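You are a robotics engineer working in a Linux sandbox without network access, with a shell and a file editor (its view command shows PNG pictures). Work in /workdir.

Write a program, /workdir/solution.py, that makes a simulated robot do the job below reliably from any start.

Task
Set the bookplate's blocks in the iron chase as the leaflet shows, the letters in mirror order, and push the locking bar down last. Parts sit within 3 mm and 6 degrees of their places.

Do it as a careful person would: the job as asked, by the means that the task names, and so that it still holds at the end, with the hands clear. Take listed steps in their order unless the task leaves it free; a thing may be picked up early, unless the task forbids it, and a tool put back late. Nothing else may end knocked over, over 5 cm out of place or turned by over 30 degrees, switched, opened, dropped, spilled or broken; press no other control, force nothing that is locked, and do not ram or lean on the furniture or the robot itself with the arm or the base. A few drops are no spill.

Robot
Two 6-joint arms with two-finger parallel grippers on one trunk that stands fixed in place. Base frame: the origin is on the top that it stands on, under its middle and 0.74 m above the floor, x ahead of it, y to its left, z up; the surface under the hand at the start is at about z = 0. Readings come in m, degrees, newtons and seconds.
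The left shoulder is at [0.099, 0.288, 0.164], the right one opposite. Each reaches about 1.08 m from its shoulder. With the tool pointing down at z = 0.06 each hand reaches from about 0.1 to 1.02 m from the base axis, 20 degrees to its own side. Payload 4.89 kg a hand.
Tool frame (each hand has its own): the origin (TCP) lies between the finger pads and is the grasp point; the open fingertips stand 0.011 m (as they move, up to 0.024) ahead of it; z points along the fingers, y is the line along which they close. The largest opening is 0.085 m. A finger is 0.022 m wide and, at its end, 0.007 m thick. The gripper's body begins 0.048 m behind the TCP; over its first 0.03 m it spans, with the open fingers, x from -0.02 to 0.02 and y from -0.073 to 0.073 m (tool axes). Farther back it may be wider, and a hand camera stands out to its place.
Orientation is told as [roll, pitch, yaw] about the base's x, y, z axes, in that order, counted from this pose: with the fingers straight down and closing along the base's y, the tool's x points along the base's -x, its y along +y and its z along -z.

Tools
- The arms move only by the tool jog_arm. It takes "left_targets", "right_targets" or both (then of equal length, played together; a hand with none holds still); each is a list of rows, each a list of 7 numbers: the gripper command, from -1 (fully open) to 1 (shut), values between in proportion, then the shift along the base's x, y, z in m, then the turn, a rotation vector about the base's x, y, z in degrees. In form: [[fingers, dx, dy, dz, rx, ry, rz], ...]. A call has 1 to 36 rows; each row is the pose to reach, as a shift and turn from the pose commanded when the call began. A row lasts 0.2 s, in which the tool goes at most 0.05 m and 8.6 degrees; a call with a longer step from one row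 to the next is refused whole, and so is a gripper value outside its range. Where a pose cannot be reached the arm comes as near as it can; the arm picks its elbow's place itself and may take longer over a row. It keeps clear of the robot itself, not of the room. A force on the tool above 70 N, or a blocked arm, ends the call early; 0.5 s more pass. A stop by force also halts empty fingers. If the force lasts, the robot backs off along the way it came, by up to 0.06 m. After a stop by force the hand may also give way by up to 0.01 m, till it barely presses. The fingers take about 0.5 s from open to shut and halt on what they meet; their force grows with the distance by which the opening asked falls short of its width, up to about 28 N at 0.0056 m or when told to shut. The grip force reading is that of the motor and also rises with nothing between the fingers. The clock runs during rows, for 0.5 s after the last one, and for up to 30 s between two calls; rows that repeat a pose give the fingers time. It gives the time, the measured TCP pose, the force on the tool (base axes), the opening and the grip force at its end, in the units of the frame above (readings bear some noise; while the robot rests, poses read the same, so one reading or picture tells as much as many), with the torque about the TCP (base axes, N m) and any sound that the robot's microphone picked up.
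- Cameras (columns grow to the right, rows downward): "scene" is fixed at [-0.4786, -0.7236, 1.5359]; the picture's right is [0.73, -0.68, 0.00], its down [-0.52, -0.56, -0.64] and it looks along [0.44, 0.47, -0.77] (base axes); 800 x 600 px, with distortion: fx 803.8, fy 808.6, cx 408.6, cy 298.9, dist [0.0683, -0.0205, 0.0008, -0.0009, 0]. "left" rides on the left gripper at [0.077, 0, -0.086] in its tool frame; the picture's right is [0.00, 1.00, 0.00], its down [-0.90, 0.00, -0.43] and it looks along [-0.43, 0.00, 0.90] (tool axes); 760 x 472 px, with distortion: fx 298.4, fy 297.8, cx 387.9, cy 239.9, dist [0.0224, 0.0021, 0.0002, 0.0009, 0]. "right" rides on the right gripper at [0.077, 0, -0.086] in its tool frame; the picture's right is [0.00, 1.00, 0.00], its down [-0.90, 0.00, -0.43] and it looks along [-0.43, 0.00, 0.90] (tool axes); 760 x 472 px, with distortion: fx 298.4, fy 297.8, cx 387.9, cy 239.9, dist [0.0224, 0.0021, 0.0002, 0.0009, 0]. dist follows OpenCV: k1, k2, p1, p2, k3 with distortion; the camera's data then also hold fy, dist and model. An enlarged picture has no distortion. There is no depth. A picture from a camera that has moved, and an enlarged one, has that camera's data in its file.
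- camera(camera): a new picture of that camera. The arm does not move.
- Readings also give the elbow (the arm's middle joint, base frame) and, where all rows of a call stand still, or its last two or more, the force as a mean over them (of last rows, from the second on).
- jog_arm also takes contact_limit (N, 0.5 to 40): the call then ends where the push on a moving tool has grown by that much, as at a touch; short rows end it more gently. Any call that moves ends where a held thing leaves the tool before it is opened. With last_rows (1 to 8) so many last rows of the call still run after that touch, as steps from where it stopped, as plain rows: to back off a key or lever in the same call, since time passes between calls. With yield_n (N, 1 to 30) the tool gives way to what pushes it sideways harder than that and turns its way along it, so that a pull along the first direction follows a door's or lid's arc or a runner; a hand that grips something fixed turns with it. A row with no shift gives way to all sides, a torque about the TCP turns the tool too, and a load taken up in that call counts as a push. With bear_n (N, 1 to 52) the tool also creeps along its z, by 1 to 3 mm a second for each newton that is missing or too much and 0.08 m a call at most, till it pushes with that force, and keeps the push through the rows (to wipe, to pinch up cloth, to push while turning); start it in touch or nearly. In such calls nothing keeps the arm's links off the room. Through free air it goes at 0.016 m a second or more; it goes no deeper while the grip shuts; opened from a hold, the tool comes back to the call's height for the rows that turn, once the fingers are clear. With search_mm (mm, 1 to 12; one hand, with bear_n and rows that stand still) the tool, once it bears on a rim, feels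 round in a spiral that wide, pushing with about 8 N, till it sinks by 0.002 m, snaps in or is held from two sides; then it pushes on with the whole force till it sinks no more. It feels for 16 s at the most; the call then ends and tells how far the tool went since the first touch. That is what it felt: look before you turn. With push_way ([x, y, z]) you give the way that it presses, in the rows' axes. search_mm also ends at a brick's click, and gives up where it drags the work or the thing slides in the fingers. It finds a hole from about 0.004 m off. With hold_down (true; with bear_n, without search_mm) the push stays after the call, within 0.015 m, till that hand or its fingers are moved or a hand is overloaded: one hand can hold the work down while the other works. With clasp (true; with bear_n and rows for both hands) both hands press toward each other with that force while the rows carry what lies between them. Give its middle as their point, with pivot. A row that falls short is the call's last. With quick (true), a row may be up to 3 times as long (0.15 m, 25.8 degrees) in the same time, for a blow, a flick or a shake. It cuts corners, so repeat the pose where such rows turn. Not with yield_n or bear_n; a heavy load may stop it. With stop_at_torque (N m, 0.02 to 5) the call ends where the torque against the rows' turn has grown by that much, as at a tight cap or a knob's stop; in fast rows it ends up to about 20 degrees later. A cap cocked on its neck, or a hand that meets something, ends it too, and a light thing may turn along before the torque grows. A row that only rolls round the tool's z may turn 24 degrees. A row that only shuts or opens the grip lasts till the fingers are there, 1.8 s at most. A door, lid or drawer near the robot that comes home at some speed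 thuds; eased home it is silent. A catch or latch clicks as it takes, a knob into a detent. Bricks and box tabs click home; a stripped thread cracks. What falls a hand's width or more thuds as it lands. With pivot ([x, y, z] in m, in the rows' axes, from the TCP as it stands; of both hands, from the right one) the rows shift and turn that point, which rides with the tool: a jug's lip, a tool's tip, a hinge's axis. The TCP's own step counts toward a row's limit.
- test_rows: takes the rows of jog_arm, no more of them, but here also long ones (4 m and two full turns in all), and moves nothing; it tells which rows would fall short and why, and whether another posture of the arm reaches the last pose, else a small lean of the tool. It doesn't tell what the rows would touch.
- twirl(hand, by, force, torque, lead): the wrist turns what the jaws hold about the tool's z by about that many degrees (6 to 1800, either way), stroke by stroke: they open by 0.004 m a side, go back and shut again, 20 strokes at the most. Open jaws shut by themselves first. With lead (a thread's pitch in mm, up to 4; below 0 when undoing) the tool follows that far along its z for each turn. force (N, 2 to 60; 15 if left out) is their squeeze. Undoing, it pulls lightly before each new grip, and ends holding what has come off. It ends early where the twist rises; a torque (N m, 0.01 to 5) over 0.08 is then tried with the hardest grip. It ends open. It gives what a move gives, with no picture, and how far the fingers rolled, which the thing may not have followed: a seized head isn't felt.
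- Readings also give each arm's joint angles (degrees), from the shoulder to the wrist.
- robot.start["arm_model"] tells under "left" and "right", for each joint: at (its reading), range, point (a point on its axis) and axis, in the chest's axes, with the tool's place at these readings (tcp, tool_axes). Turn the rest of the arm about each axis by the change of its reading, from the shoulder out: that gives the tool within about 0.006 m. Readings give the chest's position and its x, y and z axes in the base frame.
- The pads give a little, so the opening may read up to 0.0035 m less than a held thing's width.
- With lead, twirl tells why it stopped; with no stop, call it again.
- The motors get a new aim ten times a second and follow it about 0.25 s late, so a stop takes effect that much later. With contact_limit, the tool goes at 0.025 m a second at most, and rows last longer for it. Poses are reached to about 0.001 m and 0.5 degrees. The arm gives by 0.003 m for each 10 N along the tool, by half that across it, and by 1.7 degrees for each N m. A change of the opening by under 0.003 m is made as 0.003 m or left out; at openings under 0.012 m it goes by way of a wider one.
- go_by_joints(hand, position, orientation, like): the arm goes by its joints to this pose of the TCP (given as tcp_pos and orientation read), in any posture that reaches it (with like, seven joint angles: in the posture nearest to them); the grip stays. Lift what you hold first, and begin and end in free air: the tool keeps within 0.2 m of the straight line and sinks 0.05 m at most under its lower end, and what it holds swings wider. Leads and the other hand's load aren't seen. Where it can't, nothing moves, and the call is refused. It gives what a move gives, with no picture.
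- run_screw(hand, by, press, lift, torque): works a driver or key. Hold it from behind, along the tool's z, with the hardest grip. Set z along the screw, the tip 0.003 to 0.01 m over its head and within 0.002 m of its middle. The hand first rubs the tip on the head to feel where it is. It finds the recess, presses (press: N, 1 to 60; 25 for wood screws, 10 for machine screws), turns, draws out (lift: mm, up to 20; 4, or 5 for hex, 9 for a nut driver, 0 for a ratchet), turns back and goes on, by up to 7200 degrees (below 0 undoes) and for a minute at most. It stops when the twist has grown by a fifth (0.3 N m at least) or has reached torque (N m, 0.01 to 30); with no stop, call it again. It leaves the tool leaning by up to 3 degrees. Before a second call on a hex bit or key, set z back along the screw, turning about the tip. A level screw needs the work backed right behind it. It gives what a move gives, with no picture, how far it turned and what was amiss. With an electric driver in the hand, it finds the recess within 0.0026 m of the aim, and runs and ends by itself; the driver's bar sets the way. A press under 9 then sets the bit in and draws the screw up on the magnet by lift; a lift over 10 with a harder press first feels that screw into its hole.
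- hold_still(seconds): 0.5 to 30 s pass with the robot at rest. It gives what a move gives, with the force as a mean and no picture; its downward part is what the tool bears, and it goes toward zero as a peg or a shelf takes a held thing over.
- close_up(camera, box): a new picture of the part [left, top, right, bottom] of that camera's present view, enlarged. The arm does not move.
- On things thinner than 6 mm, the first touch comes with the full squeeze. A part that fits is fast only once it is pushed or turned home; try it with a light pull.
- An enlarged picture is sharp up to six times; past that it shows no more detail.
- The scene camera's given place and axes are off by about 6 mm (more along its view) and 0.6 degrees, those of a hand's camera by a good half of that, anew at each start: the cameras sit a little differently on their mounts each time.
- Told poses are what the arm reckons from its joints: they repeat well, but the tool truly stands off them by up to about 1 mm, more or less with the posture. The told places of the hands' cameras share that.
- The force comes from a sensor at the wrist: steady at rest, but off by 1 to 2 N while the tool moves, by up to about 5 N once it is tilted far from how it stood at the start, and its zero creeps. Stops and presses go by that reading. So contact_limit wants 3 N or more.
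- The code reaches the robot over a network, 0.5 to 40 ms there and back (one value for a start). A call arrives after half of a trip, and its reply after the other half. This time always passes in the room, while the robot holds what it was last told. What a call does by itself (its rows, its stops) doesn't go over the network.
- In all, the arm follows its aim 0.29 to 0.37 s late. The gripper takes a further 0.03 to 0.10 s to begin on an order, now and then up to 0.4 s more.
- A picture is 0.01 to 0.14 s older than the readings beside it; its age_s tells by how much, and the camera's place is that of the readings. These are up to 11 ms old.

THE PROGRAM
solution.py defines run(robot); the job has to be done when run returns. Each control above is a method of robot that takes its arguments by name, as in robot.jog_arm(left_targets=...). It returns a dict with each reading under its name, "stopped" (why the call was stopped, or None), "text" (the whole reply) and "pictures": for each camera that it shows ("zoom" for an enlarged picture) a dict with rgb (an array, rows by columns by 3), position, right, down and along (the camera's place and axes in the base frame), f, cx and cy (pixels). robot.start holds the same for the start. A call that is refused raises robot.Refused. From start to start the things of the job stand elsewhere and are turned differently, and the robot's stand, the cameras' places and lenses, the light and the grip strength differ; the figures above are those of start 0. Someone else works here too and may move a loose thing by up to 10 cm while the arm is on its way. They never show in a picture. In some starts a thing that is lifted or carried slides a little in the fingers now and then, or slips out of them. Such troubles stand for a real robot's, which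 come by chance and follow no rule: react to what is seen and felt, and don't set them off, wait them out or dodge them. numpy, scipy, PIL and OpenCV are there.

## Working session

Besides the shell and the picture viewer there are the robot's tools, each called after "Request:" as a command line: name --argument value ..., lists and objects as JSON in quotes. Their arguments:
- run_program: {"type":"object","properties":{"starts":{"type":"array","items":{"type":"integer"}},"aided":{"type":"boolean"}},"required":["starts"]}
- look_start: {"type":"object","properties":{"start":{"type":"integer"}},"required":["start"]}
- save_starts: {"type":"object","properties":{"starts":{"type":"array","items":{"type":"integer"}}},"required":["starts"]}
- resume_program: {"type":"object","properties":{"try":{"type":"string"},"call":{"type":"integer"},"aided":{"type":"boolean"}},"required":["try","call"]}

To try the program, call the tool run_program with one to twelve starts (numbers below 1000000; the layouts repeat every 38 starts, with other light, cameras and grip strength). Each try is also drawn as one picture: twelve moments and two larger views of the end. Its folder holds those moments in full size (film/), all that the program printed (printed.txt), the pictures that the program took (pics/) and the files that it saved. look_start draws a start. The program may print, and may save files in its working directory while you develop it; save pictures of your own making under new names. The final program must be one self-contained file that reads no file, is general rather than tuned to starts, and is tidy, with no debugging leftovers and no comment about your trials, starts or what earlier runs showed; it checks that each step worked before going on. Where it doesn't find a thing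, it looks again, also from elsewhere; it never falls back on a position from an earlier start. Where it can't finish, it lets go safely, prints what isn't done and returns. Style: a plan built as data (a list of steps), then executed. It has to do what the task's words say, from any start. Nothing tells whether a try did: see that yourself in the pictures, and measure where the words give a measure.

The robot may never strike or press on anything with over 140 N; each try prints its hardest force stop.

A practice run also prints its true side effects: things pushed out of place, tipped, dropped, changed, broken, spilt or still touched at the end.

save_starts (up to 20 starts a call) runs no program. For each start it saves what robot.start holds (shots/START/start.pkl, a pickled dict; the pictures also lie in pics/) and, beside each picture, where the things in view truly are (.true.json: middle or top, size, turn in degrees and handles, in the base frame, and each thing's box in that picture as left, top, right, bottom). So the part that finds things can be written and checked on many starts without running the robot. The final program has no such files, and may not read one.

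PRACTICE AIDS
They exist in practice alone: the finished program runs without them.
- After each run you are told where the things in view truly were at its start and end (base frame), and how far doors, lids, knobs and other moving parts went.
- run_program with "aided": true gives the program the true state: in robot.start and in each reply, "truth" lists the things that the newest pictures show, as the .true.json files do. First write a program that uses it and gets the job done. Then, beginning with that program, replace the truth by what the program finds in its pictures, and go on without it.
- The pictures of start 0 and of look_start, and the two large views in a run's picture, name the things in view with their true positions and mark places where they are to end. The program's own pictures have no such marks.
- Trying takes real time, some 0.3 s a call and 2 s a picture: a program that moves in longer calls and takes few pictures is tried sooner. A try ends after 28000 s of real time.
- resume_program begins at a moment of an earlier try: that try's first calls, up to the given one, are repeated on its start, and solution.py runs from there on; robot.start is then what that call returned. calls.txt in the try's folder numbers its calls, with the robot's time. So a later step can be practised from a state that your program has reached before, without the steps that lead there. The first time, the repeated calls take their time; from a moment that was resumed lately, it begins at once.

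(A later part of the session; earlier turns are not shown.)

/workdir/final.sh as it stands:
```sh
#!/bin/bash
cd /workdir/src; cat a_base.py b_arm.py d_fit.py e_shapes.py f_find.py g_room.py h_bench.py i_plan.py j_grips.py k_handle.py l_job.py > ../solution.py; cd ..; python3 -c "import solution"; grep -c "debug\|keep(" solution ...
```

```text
truly, at the start (base frame, m): iron chase middle [0.375, 0.019, 0.009], turned 89.0 degrees; letter e block middle [0.354, 0.257, 0.02], turned 147.0 degrees; letter x block middle [0.419, 0.288, 0.02], turned -57.0 degrees; blank space block middle [0.248, 0.246, 0.018], turned 98.0 degrees; letter l block middle [0.212, 0.391, 0.017], turned 4.0 degrees; letter i block middle [0.345, 0.197, 0.02], turned -45.0 degrees; letter b block middle [0.424, 0.155, 0.01], turned 57.0 degrees; letter r block middle [0.27, 0.339, 0.02], turned 115.0 degrees; letter s block middle [0.276, 0.2, 0.02], turned -5.0 degrees; fern block middle [0.472, -0.307, 0.018], turned 112.0 degrees; flower block middle [0.449, -0.123, 0.02], turned 158.0 degrees; flower block middle [0.417, -0.22, 0.02], turned -171.0 degrees; locking bar middle [0.18, -0.2, 0.026], turned 142.0 degrees; bookplate leaflet middle [0.611, 0.057, 0.133], turned -92.0 degrees; block board middle [0.335, -0.2, 0.004], turned -90.0 degrees; type board middle [0.325, 0.28, 0.004], turned -90.0 degrees
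truly, at the end (base frame, m): iron chase middle [0.375, 0.019, 0.009], turned 89.0 degrees; letter e block middle [0.398, 0.088, 0.018], turned 89.0 degrees; letter x block middle [0.398, 0.067, 0.018], turned 89.0 degrees; blank space block middle [0.397, 0.049, 0.016], turned 89.0 degrees; letter l block middle [0.397, 0.033, 0.018], turned 89.0 degrees; letter i block middle [0.396, -0.036, 0.018], turned -91.0 degrees; letter b block middle [0.397, 0.002, 0.018], turned 89.0 degrees; letter r block middle [0.397, -0.019, 0.018], turned 89.0 degrees; letter i block middle [0.397, 0.018, 0.018], turned 89.0 degrees; letter s block middle [0.396, -0.05, 0.018], turned 89.0 degrees; fern block middle [0.34, 0.02, 0.018], turned 89.0 degrees; flower block middle [0.341, 0.074, 0.018], turned -91.0 degrees; flower block middle [0.339, -0.034, 0.018], turned -91.0 degrees; spacing strip middle [0.373, 0.019, 0.013], turned -91.0 degrees; locking bar middle [0.424, 0.019, 0.026], turned 89.0 degrees
locked.
 758 1265 END cpu 130 wall 1658
................................................................................................................................................................................................................................................................................................................................................................................................................................................................................................................................................................................................................................................................................................................................................................................................................................................................................................................................................................................................................................................................................................................................................................................................................................................................................................................................................................................................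................................................................................................................................................................................................................................................................................................................................................................................................................................................................................................................................................................................................................................................................................................................................................................................................................................................................................................................................................................................................................................................................................................ END calls 758 ['All blocks are set and the bar is locked']

start 7: the program ran to its end; ended at 1466 s after 896 calls; force stops 0; side effects: none; picture: runs/026_start7/film.png
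truly, at the start (base frame, m): iron chase middle [0.363, 0.035, 0.009], turned 23.0 degrees; letter e block middle [0.254, 0.403, 0.01], turned 126.0 degrees; letter x block middle [0.356, 0.157, 0.012], turned -103.0 degrees; blank space block middle [0.117, 0.27, 0.01], turned 81.0 degrees; letter l block middle [0.226, 0.321, 0.02], turned 27.0 degrees; letter i block middle [0.43, 0.238, 0.02], turned -26.0 degrees; letter b block middle [0.318, 0.358, 0.02], turned 66.0 degrees; letter r block middle [0.411, 0.337, 0.02], turned -157.0 degrees; letter i block middle [0.173, 0.287, 0.012], turned 178.0 degrees; letter s block middle [0.427, 0.172, 0.017], turned -22.0 degrees; fern block middle [0.346, -0.222, 0.02], turned 99.0 degrees; flower block middle [0.443, -0.202, 0.02], turned 89.0 degrees; flower block middle [0.449, -0.299, 0.02], turned -87.0 degrees; spacing strip middle [0.302, -0.14, 0.015], turned -162.0 degrees; bookplate leaflet middle [0.622, 0.099, 0.133], turned -90.0 degrees; block board middle [0.335, -0.2, 0.004], turned -90.0 degrees
truly, at the end (base frame, m): iron chase middle [0.363, 0.036, 0.009], turned 23.0 degrees; letter e block middle [0.436, 0.042, 0.018], turned 23.0 degrees; letter x block middle [0.416, 0.034, 0.018], turned 23.0 degrees; blank space block middle [0.399, 0.027, 0.016], turned 23.0 degrees; letter l block middle [0.385, 0.021, 0.018], turned 23.0 degrees; letter i block middle [0.321, -0.007, 0.018], turned 23.0 degrees; letter b block middle [0.356, 0.008, 0.018], turned 23.0 degrees; letter r block middle [0.337, 0.0, 0.018], turned 23.0 degrees; letter i block middle [0.371, 0.015, 0.018], turned -157.0 degrees; letter s block middle [0.308, -0.012, 0.018], turned 23.0 degrees; fern block middle [0.35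, 0.068, 0.018], turned 23.0 degrees; flower block middle [0.399, 0.089, 0.018], turned -157.0 degrees; flower block middle [0.3, 0.046, 0.018], turned 23.0 degrees; spacing strip middle [0.362, 0.037, 0.013], turned -157.0 degrees; locking bar middle [0.382, -0.01, 0.026], turned -157.0 degrees
locked.
 896 1466 END cpu 158 wall 1831
...............................................................................................................................................................................................................................................................................................................................................................................................................................................................................................................................................................................................................................................................................................................................................................................................................................................................................................................................................................................................................................................................................................................................................................................................................................................................................................................................................................................................................................................................................................................................................................................................................................................................................................................................................................................................................................................................................................................................................................................................................................................................................................................................................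................................................................................................................................................................................................................................................................................................................................................. END calls 896 ['All blocks are set and the bar is locked']

start 78: the program ran to its end; ended at 1116 s after 720 calls; force stops 0; side effects: none; picture: runs/026_start78/film.png
truly, at the start (base frame, m): iron chase middle [0.333, -0.045, 0.009], turned -174.0 degrees; letter e block middle [0.441, 0.141, 0.02], turned 51.0 degrees; letter x block middle [0.468, 0.263, 0.012], turned -134.0 degrees; blank space block middle [0.159, 0.156, 0.01], turned -170.0 degrees; letter l block middle [0.178, 0.225, 0.012], turned -107.0 degrees; letter i block middle [0.297, 0.228, 0.02], turned 24.0 degrees; letter b block middle [0.308, 0.054, 0.01], turned 95.0 degrees; letter r block middle [0.344, 0.248, 0.02], turned -98.0 degrees; letter i block middle [0.179, 0.255, 0.006], turned -175.0 degrees; letter s block middle [0.38, 0.093, 0.02], turned -97.0 degrees; fern block middle [0.351, -0.395, 0.02], turned 45.0 degrees; flower block middle [0.385, -0.194, 0.018], turned 4.0 degrees; flower block middle [0.3, -0.21, 0.02], turned 120.0 degrees; spacing strip middle [0.367, -0.285, 0.015], turned 17.0 degrees; locking bar middle [0.181, -0.314, 0.025], turned -35.0 degrees; bookplate leaflet middle [0.613, -0.059, 0.133], turned -93.0 degrees
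truly, at the end (base frame, m): iron chase middle [0.333, -0.046, 0.009], turned -174.0 degrees; letter e block middle [0.262, -0.031, 0.018], turned -174.0 degrees; letter x block middle [0.283, -0.028, 0.018], turned -174.0 degrees; blank space block middle [0.301, -0.026, 0.016], turned -174.0 degrees; letter l block middle [0.317, -0.025, 0.018], turned -174.0 degrees; letter i block middle [0.331, -0.023, 0.018], turned 6.0 degrees; letter b block middle [0.348, -0.022, 0.018], turned -174.0 degrees; letter r block middle [0.369, -0.019, 0.018], turned -174.0 degrees; letter i block middle [0.386, -0.018, 0.018], turned 6.0 degrees; letter s block middle [0.4, -0.016, 0.018], turned -174.0 degrees; fern block middle [0.336, -0.08, 0.018], turned -174.0 degrees; flower block middle [0.283, -0.086, 0.018], turned 6.0 degrees; flower block middle [0.39, -0.074, 0.018], turned -174.0 degrees; spacing strip middle [0.333, -0.047, 0.013], turned 6.0 degrees; locking bar middle [0.328, 0.004, 0.026], turned 6.0 degrees
locked.
 720 1116 END cpu 123 wall 1538
............................................................................................................................................................................................................................................................................................................................................................................................................................................................................................................................................................................................................................................................................................................................................................................................................................................................................................................................................................................................................................................................................................................................................................................................................................................................................................................................................................................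.................................................................................................................................................................................................................................................................................................................................................................................................................................................................................................................................................................................................................................................................................................................................................................................................................................................................................................................................................................................................................................................................................................................... END calls 720 ['All blocks are set and the bar is locked']

start 84: the program ran to its end; ended at 994 s after 629 calls; force stops 0; side effects: none; picture: runs/026_start84/film.png
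truly, at the start (base frame, m): iron chase middle [0.346, 0.026, 0.009], turned -81.0 degrees; letter e block middle [0.44, 0.389, 0.017], turned -34.0 degrees; letter x block middle [0.422, 0.262, 0.02], turned 123.0 degrees; blank space block middle [0.251, 0.218, 0.018], turned -87.0 degrees; letter i block middle [0.271, 0.279, 0.02], turned -165.0 degrees; letter b block middle [0.454, 0.333, 0.017], turned 124.0 degrees; letter r block middle [0.387, 0.199, 0.02], turned 23.0 degrees; letter i block middle [0.227, 0.293, 0.02], turned 38.0 degrees; letter s block middle [0.326, 0.161, 0.008], turned -58.0 degrees; fern block middle [0.354, -0.253, 0.02], turned 72.0 degrees; flower block middle [0.36, -0.158, 0.02], turned -66.0 degrees; flower block middle [0.429, -0.255, 0.02], turned -86.0 degrees; spacing strip middle [0.28, -0.2, 0.015], turned -92.0 degrees; locking bar middle [0.17, -0.294, 0.02], turned -71.0 degrees; bookplate leaflet middle [0.607, 0.039, 0.133], turned -83.0 degrees; block board middle [0.335, -0.2, 0.004], turned -90.0 degrees
truly, at the end (base frame, m): iron chase middle [0.346, 0.025, 0.009], turned -81.0 degrees; letter e block middle [0.336, -0.047, 0.018], turned -81.0 degrees; letter x block middle [0.332, -0.026, 0.018], turned -81.0 degrees; blank space block middle [0.329, -0.008, 0.016], turned -81.0 degrees; letter l block middle [0.327, 0.008, 0.018], turned -81.0 degrees; letter i block middle [0.315, 0.076, 0.018], turned -81.0 degrees; letter b block middle [0.322, 0.038, 0.018], turned -81.0 degrees; letter r block middle [0.318, 0.059, 0.018], turned -81.0 degrees; letter i block middle [0.324, 0.022, 0.018], turned 99.0 degrees; letter s block middle [0.313, 0.09, 0.018], turned -81.0 degrees; fern block middle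 [0.381, 0.031, 0.018], turned -81.0 degrees; flower block middle [0.372, 0.084, 0.018], turned -81.0 degrees; flower block middle [0.389, -0.023, 0.018], turned -81.0 degrees; spacing strip middle [0.348, 0.026, 0.013], turned -81.0 degrees; locking bar middle [0.297, 0.017, 0.026], turned -81.0 degrees
locked.
 629  994 END cpu 111 wall 1402
......................................................................................................................................................................................................................................................................................................................................................................................................................................................................................................................................................................................................................................................................................................................................................................................................................................................................................................................................................................................................................................................................................................................................................................................................................................................................................................................................................................................................................................................................................................................................................................................................................................................................................................................................................................................................................................................................................................................................................................................................................................................................................................................................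.......................................................................................................................................................................................................................................................................................................................................................... END calls 629 ['All blocks are set and the bar is locked']

start 85: the program ran to its end; ended at 1164 s after 706 calls; force stops 0; side effects: none; picture: runs/026_start85/film.png
truly, at the start (base frame, m): iron chase middle [0.343, -0.066, 0.009], turned -167.0 degrees; letter e block middle [0.378, 0.22, 0.02], turned 73.0 degrees; letter x block middle [0.403, 0.283, 0.02], turned 103.0 degrees; blank space block middle [0.149, 0.144, 0.01], turned -91.0 degrees; letter l block middle [0.121, 0.289, 0.012], turned 84.0 degrees; letter i block middle [0.282, 0.176, 0.02], turned -63.0 degrees; letter b block middle [0.268, 0.303, 0.01], turned -60.0 degrees; letter r block middle [0.432, 0.188, 0.02], turned 128.0 degrees; letter i block middle [0.224, 0.19, 0.02], turned 45.0 degrees; letter s block middle [0.354, 0.147, 0.02], turned 80.0 degrees; fern block middle [0.34, -0.221, 0.02], turned -77.0 degrees; flower block middle [0.351, -0.318, 0.02], turned -66.0 degrees; flower block middle [0.449, -0.376, 0.02], turned 34.0 degrees; spacing strip middle [0.27, -0.282, 0.015], turned -91.0 degrees; locking bar middle [0.13, -0.301, 0.024], turned -31.0 degrees; bookplate leaflet middle [0.62, -0.089, 0.133], turned -87.0 degrees
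truly, at the end (base frame, m): iron chase middle [0.343, -0.066, 0.009], turned -167.0 degrees; letter e block middle [0.27, -0.06, 0.018], turned -167.0 degrees; letter x block middle [0.291, -0.055, 0.018], turned -167.0 degrees; blank space block middle [0.309, -0.051, 0.016], turned -167.0 degrees; letter l block middle [0.324, -0.047, 0.018], turned -167.0 degrees; letter i block middle [0.392, -0.032, 0.018], turned -167.0 degrees; letter b block middle [0.354, -0.041, 0.018], turned -167.0 degrees; letter r block middle [0.375, -0.036, 0.018], turned -167.0 degrees; letter i block middle [0.339, -0.044, 0.018], turned 13.0 degrees; letter s block middle [0.406, -0.029, 0.018], turned -167.0 degrees; fern block middle [0.35, -0.1, 0.018], turned -167.0 degrees; flower block middle [0.403, -0.088, 0.018], turned -167.0 degrees; flower block middle [0.298, -0.112, 0.018], turned 13.0 degrees; spacing strip middle [0.343, -0.068, 0.013], turned 13.0 degrees; locking bar middle [0.332, -0.018, 0.026], turned 13.0 degrees
locked.
 706 1164 END cpu 131 wall 1585
.....................................................................................................................................................................................................................................................................................................................................................................................................................................................................................................................................................................................................................................................................................................................................................................................................................................................................................................................................................................................................................................................................................................................................................................................................................................................................................................................................................................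........................................................................................................................................................................................................................................................................................................................................................................................................................................................................................................................................................................................................................................................................................................................................................................................................................................................................................................................................................................................................................................................................................................................... END calls 706 ['All blocks are set and the bar is locked']

start 87: the program ran to its end; ended at 1223 s after 756 calls; force stops 0; side effects: none; picture: runs/026_start87/film.png
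truly, at the start (base frame, m): iron chase middle [0.371, 0.049, 0.009], turned 100.0 degrees; letter e block middle [0.385, 0.37, 0.02], turned -148.0 degrees; letter x block middle [0.458, 0.34, 0.012], turned -2.0 degrees; blank space block middle [0.251, 0.218, 0.018], turned -87.0 degrees; letter l block middle [0.239, 0.391, 0.017], turned 19.0 degrees; letter i block middle [0.467, 0.219, 0.006], turned -133.0 degrees; letter b block middle [0.359, 0.238, 0.02], turned 62.0 degrees; letter r block middle [0.325, 0.342, 0.02], turned -99.0 degrees; letter i block middle [0.175, 0.386, 0.012], turned -11.0 degrees; letter s block middle [0.307, 0.256, 0.02], turned 129.0 degrees; fern block middle [0.369, -0.154, 0.02], turned 133.0 degrees; flower block middle [0.461, -0.232, 0.02], turned -173.0 degrees; flower block middle [0.356, -0.286, 0.02], turned -124.0 degrees; spacing strip middle [0.28, -0.2, 0.015], turned -92.0 degrees; locking bar middle [0.148, -0.244, 0.02], turned 77.0 degrees; bookplate leaflet middle [0.617, 0.09, 0.133], turned -88.0 degrees
truly, at the end (base frame, m): iron chase middle [0.371, 0.049, 0.009], turned 100.0 degrees; letter e block middle [0.381, 0.122, 0.018], turned 100.0 degrees; letter x block middle [0.384, 0.101, 0.018], turned 100.0 degrees; blank space block middle [0.387, 0.082, 0.016], turned -80.0 degrees; letter l block middle [0.39, 0.067, 0.018], turned 100.0 degrees; letter i block middle [0.393, 0.053, 0.018], turned -80.0 degrees; letter b block middle [0.395, 0.037, 0.018], turned 100.0 degrees; letter r block middle [0.399, 0.016, 0.018], turned 100.0 degrees; letter i block middle [0.402, -0.001, 0.018], turned 100.0 degrees; letter s block middle [0.405, -0.015, 0.018], turned 100.0 degrees; fern block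 middle [0.336, 0.044, 0.018], turned 100.0 degrees; flower block middle [0.327, 0.097, 0.018], turned -80.0 degrees; flower block middle [0.346, -0.01, 0.018], turned -80.0 degrees; spacing strip middle [0.369, 0.049, 0.013], turned -80.0 degrees; locking bar middle [0.42, 0.058, 0.026], turned 100.0 degrees
locked.
 756 1223 END cpu 123 wall 1603
.................................................................................................................................................................................................................................................................................................................................................................................................................................................................................................................................................................................................................................................................................................................................................................................................................................................................................................................................................................................................................................................................................................................................................................................................................................................................................................................................................................................................................................................................................................................................................................................................................................................................................................................................................................................................................................................................................................................................................................................................................................................................................................................................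............................................................................................................................................................................................................................................................................................................................................................... END calls 756 ['All blocks are set and the bar is locked']

start 88: the program ran to its end; ended at 1013 s after 599 calls; force stops 0; side effects: none; picture: runs/026_start88/film.png
truly, at the start (base frame, m): iron chase middle [0.326, -0.07, 0.009], turned -172.0 degrees; letter e block middle [0.229, 0.247, 0.02], turned -86.0 degrees; letter x block middle [0.256, 0.09, 0.02], turned 46.0 degrees; letter i block middle [0.397, 0.082, 0.02], turned -90.0 degrees; letter b block middle [0.395, 0.18, 0.02], turned -150.0 degrees; letter r block middle [0.282, 0.291, 0.017], turned -54.0 degrees; letter i block middle [0.188, 0.296, 0.012], turned -137.0 degrees; letter s block middle [0.335, 0.084, 0.02], turned 76.0 degrees; fern block middle [0.297, -0.303, 0.02], turned -80.0 degrees; flower block middle [0.334, -0.221, 0.02], turned -53.0 degrees; flower block middle [0.35, -0.407, 0.018], turned -76.0 degrees; spacing strip middle [0.23, -0.309, 0.015], turned -87.0 degrees; locking bar middle [0.178, -0.313, 0.028], turned -84.0 degrees; bookplate leaflet middle [0.56, -0.101, 0.133], turned -89.0 degrees; block board middle [0.285, -0.304, 0.004], turned -85.0 degrees; type board middle [0.289, 0.18, 0.004], turned -89.0 degrees
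truly, at the end (base frame, m): iron chase middle [0.326, -0.071, 0.009], turned -172.0 degrees; letter e block middle [0.254, -0.058, 0.018], turned -172.0 degrees; letter x block middle [0.275, -0.055, 0.018], turned -172.0 degrees; blank space block middle [0.294, -0.052, 0.016], turned 8.0 degrees; letter l block middle [0.309, -0.05, 0.018], turned -172.0 degrees; letter i block middle [0.324, -0.048, 0.018], turned -172.0 degrees; letter b block middle [0.34, -0.046, 0.018], turned -172.0 degrees; letter r block middle [0.361, -0.043, 0.018], turned -172.0 degrees; letter i block middle [0.378, -0.041, 0.018], turned -172.0 degrees; letter s block middle [0.392, -0.039, 0.018], turned -172.0 degrees; fern block middle [0.33, -0.105, 0.018], turned -172.0 degrees; flower block middle [0.384, -0.098, 0.018], turned 8.0 degrees; flower block middle [0.277, -0.112, 0.018], turned 8.0 degrees; spacing strip middle [0.326, -0.072, 0.013], turned 8.0 degrees; locking bar middle [0.32, -0.022, 0.026], turned 8.0 degrees
locked.
 599 1013 END cpu 101 wall 1398
...........................................................................................................................................................................................................................................................................................................................................................................................................................................................................................................................................................................................................................................................................................................................................................................................................................................................................................................................................................................................................................................................................................................................................................................................................................................................................................................................................................................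..................................................................................................................................................................................................................................................................................................................................................................................................................................................................................................................................................................................................................................................................................................................................................................................................................................................................................................................................................................................................................................................................................................................... END calls 599 ['All blocks are set and the bar is locked']
```

View /workdir/runs/026_start7/film.png

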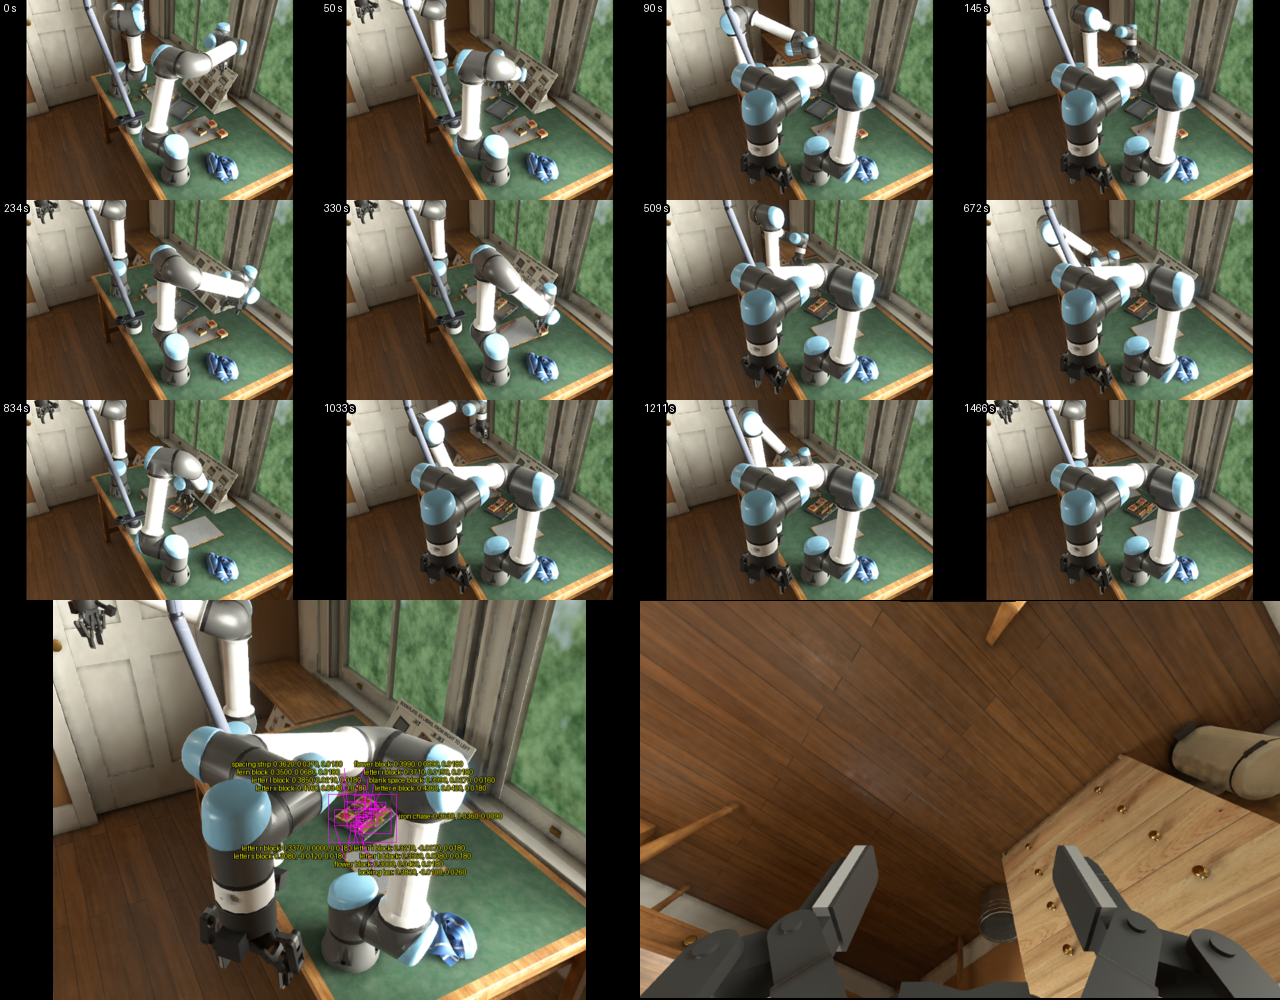

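```bash
cd /workdir; for r in runs/026_*; do echo "== $r"; grep -h "Trying again\|not in its place\|logerr\|UNWOUND\|Traceback\|proud\|reply: [^N]" $r/printed.txt | cut -c1-140; done
```

```text
== runs/026_start7
Trying again: there is no free place to lay a block on
 534  872    reply: stopped in row 2 (left hand): the held thing left the tool; the commanded pose is now the measured one |  | {'left_tcp_p
Trying again: stopped in row 2 (left hand): the held thing left the tool; the commanded pose is now the measured one
Trying again: the R block no longer lies where it did
 886 1451   proud 0.10000000000001674
== runs/026_start70
 612  972   proud -0.3999999999999837
== runs/026_start71
Trying again: the fern block no longer lies where it did
 714 1217   proud -0.2999999999999947
== runs/026_start72
Trying again: the flower block no longer lies where it did
 689 1131   proud -0.3999999999999837
== runs/026_start73
Trying again: the X block no longer lies where it did
Trying again: the fingers met something on their way to the S block
 689 1137   proud 0.20000000000000573
== runs/026_start74
Trying again: the S block no longer lies where it did
 743 1234   proud 0.3000000000000086
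== runs/026_start75
 531  879    reply: stopped in row 9 (left hand): the held thing left the tool; the commanded pose is now the measured one |  | {'left_tcp_p
Trying again: stopped in row 9 (left hand): the held thing left the tool; the commanded pose is now the measured one
Trying again: the I block can't be gripped where it lies
Trying again: the I block no longer lies where it did
 748 1248   proud -0.49999999999998657
== runs/026_start78
 485  750    reply: stopped in row 4 (left hand): the held thing left the tool; the commanded pose is now the measured one |  | {'left_tcp_p
Trying again: stopped in row 4 (left hand): the held thing left the tool; the commanded pose is now the measured one
 710 1099   proud -0.5999999999999894
== runs/026_start84
 619  978   proud -0.09999999999998899
== runs/026_start85
 215  342    reply: stopped in row 3 (right hand): the held thing left the tool; the commanded pose is now the measured one |  | {'left_tcp_
Trying again: stopped in row 3 (right hand): the held thing left the tool; the commanded pose is now the measured one
Trying again: the flower block no longer lies where it did
 696 1146   proud -0.09999999999998899
== runs/026_start87
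 248  373    reply: stopped in row 2 (right hand): the held thing left the tool; the commanded pose is now the measured one |  | {'left_tcp_
Trying again: stopped in row 2 (right hand): the held thing left the tool; the commanded pose is now the measured one
 489  789    reply: stopped in row 11 (left hand): the held thing left the tool; the commanded pose is now the measured one |  | {'left_tcp_
Trying again: stopped in row 11 (left hand): the held thing left the tool; the commanded pose is now the measured one
 745 1204   proud -0.5999999999999894
== runs/026_start88
 589  997   proud -0.09999999999998899
```

```bash
cd /workdir && grep -n "no free place" runs/026_start7/printed.txt; n=$(grep -n "no free place" runs/026_start7/printed.txt | cut -d: -f1); sed -n "$((n-14)),$((n+22))p" runs/026_start7/printed.txt | grep -v "reply: None" | cut -c1-150; echo ======; ./lg 026_start75 520 640 | head -50
```

```text
72:Trying again: there is no free place to lay a block on
 279  416   proof True strip [ 0. -0.  0.] like 0.67
 284  434 pick restage X left lean 30 
 286  437 hover X [1.  0.8 0. ] [2.2 0.2 0.8] fit 0.46 like 0.83
 288  442 gripped X gap 34.0 of 34.0
 296  456 put down X [340. 220.  18.] [0. 0. 1.]
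 302  460 seen X [338.2 218.3  18.8] yaw 73.8 tilt 0.0 flat 1 like 0.83 fit 0.57 score 1017
 312  498 pick restage L left lean 30 
 314  501 hover L [ 0.   0.4 -0.3] [-0.1  0.   0. ] fit 0.31 like 0.91
 316  505 gripped L gap 23.2 of 23.0
 324  517 put down L [360.  440.    8.8] [-1. -0. -0.]
 336  529 seen E [360.7 440.5   9.8] yaw -93.9 tilt 90.0 flat 1 like 0.87 fit 0.30 score 954
 337  529 pick restage E left lean 15 
 339  538 hover E [-0.9  0.1  0.2] [ 0.9 -0.7  0.1] fit 0.57 like 0.77
 341  543 gripped E gap 34.0 of 34.0
Trying again: there is no free place to lay a block on
 350  557 put down E [360.  440.    9.5] [1. 0. 0.]
 366  584 survey chase [362.9  35.5   0. ] 23 2 boards 1 cloths
 372  592 chase [-0.6 -0.1  0. ] -0.04 fit 0.88
 389  624 seen E [359.3 440.4  10. ] yaw -135.7 tilt 90.0 flat 1 like 0.89 fit 0.40 score 999
 390  624 pick restage E left lean 15 
 392  633 hover E [-1.1 -0.  -0.4] [-0.1 -0.7  0. ] fit 0.64 like 0.78
 394  637 gripped E gap 34.0 of 34.0
 403  653 put down E [280. 280.  18.] [0. 0. 1.]
 409  660 seen E [275.4 273.9  19.1] yaw -133.1 tilt 0.4 flat 0 like 0.76 fit 0.75 score 771
 410  660 pick fetch E left lean 0 
 412  667 hover E [ 0.5 -0.  -0.6] [-1.  -0.3  0.8] fit 0.64 like 0.81
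 414  672 gripped E gap 34.0 of 34.0
 421  682 chase [1.9 0.1 0. ] 0.47 fit 0.78
 422  682 in hand E [-0.9  0.4 -1.8] [-0.  -1.5 -0. ] fit 0.77 like 0.82
 426  692   bump [1. 0. 0.] [ 0.3 -3.7  2.8]
 428  696   bump [0. 1. 0.] [0.6 0.7 2.5]
 429  698   bump [-0. -0. -1.] [0.3 0.6 0.6]
 437  705 chase [-0.3 -0.   0. ] -0.3 fit 0.90
 437  705   proof True E [0. 0. 0.] like 0.72
 438  705 pick fetch X left lean 0 
 440  709 hover X [ 0.3  0.1 -1. ] [-0.4 -0.2 -0.2] fit 0.56 like 0.81
 442  714 gripped X gap 34.0 of 34.0
======
 523  864 pick fetch I left lean 1 
 525  869 hover I [ 0.3 -0.  -0.2] [ 0.7 -0.5 -0.3] fit 0.62 like 0.87
 527  874 gripped I gap 33.9 of 34.0
 531  879    reply: stopped in row 9 (left hand): the held thing left the tool; the commanded pose is now the measured one |  | {'left_tcp_pos': [0.40
Trying again: stopped in row 9 (left hand): the held thing left the tool; the commanded pose is now the measured one
 548  907 survey chase [374.6  19.9   0. ] 89 2 boards 1 cloths
 554  916 seen I [402.9 -45.4  16.3] yaw 87.2 tilt 0.0 flat 1 like 0.68 fit 0.63 score 432
 560  922 chase [-0.2  0.   0. ] 0.01 fit 0.97
Trying again: the I block can't be gripped where it lies
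 577  954 survey chase [374.5  19.8   0. ] 89 2 boards 1 cloths
 583  960 chase [ 0.8 -0.5  0. ] 0.06 fit 0.90
 593  985 nothing at [402.4 -44.9  16. ]
 594  985 pick restage I right lean 0 
 596  994 hover I [-1.  -0.1  0.2] [-0.5 -1.1  0.7] fit 0.60 like 0.73
 598  999 gripped I gap 33.9 of 34.0
 606 1011 put down I [ 400. -160.   18.] [0. 0. 1.]
 612 1014 chase [-1.3  0.4  0. ] -0.07 fit 0.97
 618 1020 seen I [ 400.4 -160.9   18.8] yaw 86.0 tilt 0.0 flat 1 like 0.68 fit 0.65 score 513
 623 1037 pick fetch I left lean 0 
 625 1042 hover I [-0.4  0.5  0. ] [-0.   0.  -0.8] fit 0.03 like -0.48
Trying again: the I block no longer lies where it did
```

```bash
cd /workdir && ./final.sh && cp solution.py tmp/final_027.py && head -30 solution.py && tail -15 solution.py && grep -n "open(\|pickle\|truth\|imread\|imwrite\|load(" solution.py
```

```text
0
fa978d771b07141961d6b2841d1317ad  solution.py
"""Sets a bookplate's blocks in the iron chase and locks them with the bar.

The job is the list of steps in PLAN. The hand cameras chart the table and tell the parts apart by
their shapes and reliefs. Each block is brought to its neighbours by touch, and the whole forme is
proofread from pictures after every step. When a step goes wrong, the robot empties its hands,
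looks at everything anew and goes on from the first step that is not done.
"""

import collections
import functools
import itertools
import math
from dataclasses import dataclass

import cv2
import numpy as np
from scipy import ndimage
from scipy.spatial.distance import cdist
from scipy.spatial.transform import Rotation

MM = 0.001
X, Y, Z = np.eye(3)
TOOL_DOWN = np.diag([-1.0, 1.0, -1.0])


class Trouble(Exception):
    """A step did not work."""


class OutOfReach(Trouble):
                self.hold.arm.feel(self.hold.arm.pose.shifted(-Z * self.hold.pose.p[2]), 2 * MM)
                self.let_go(8 * MM)
        for arm in self.arms:
            self.park(arm)


def run(robot):
    compositor = Compositor(robot)
    for task in (compositor.carry_out, compositor.withdraw):
        try:
            task()
        except MISHAPS as trouble:
            print(f"Stopped: {trouble}")
    todo = PLAN[len(compositor.done):]
    print("Not done: " + ", ".join(map(str, todo)) if todo else "All blocks are set and the bar is locked.")
1828:    def load(self):
```

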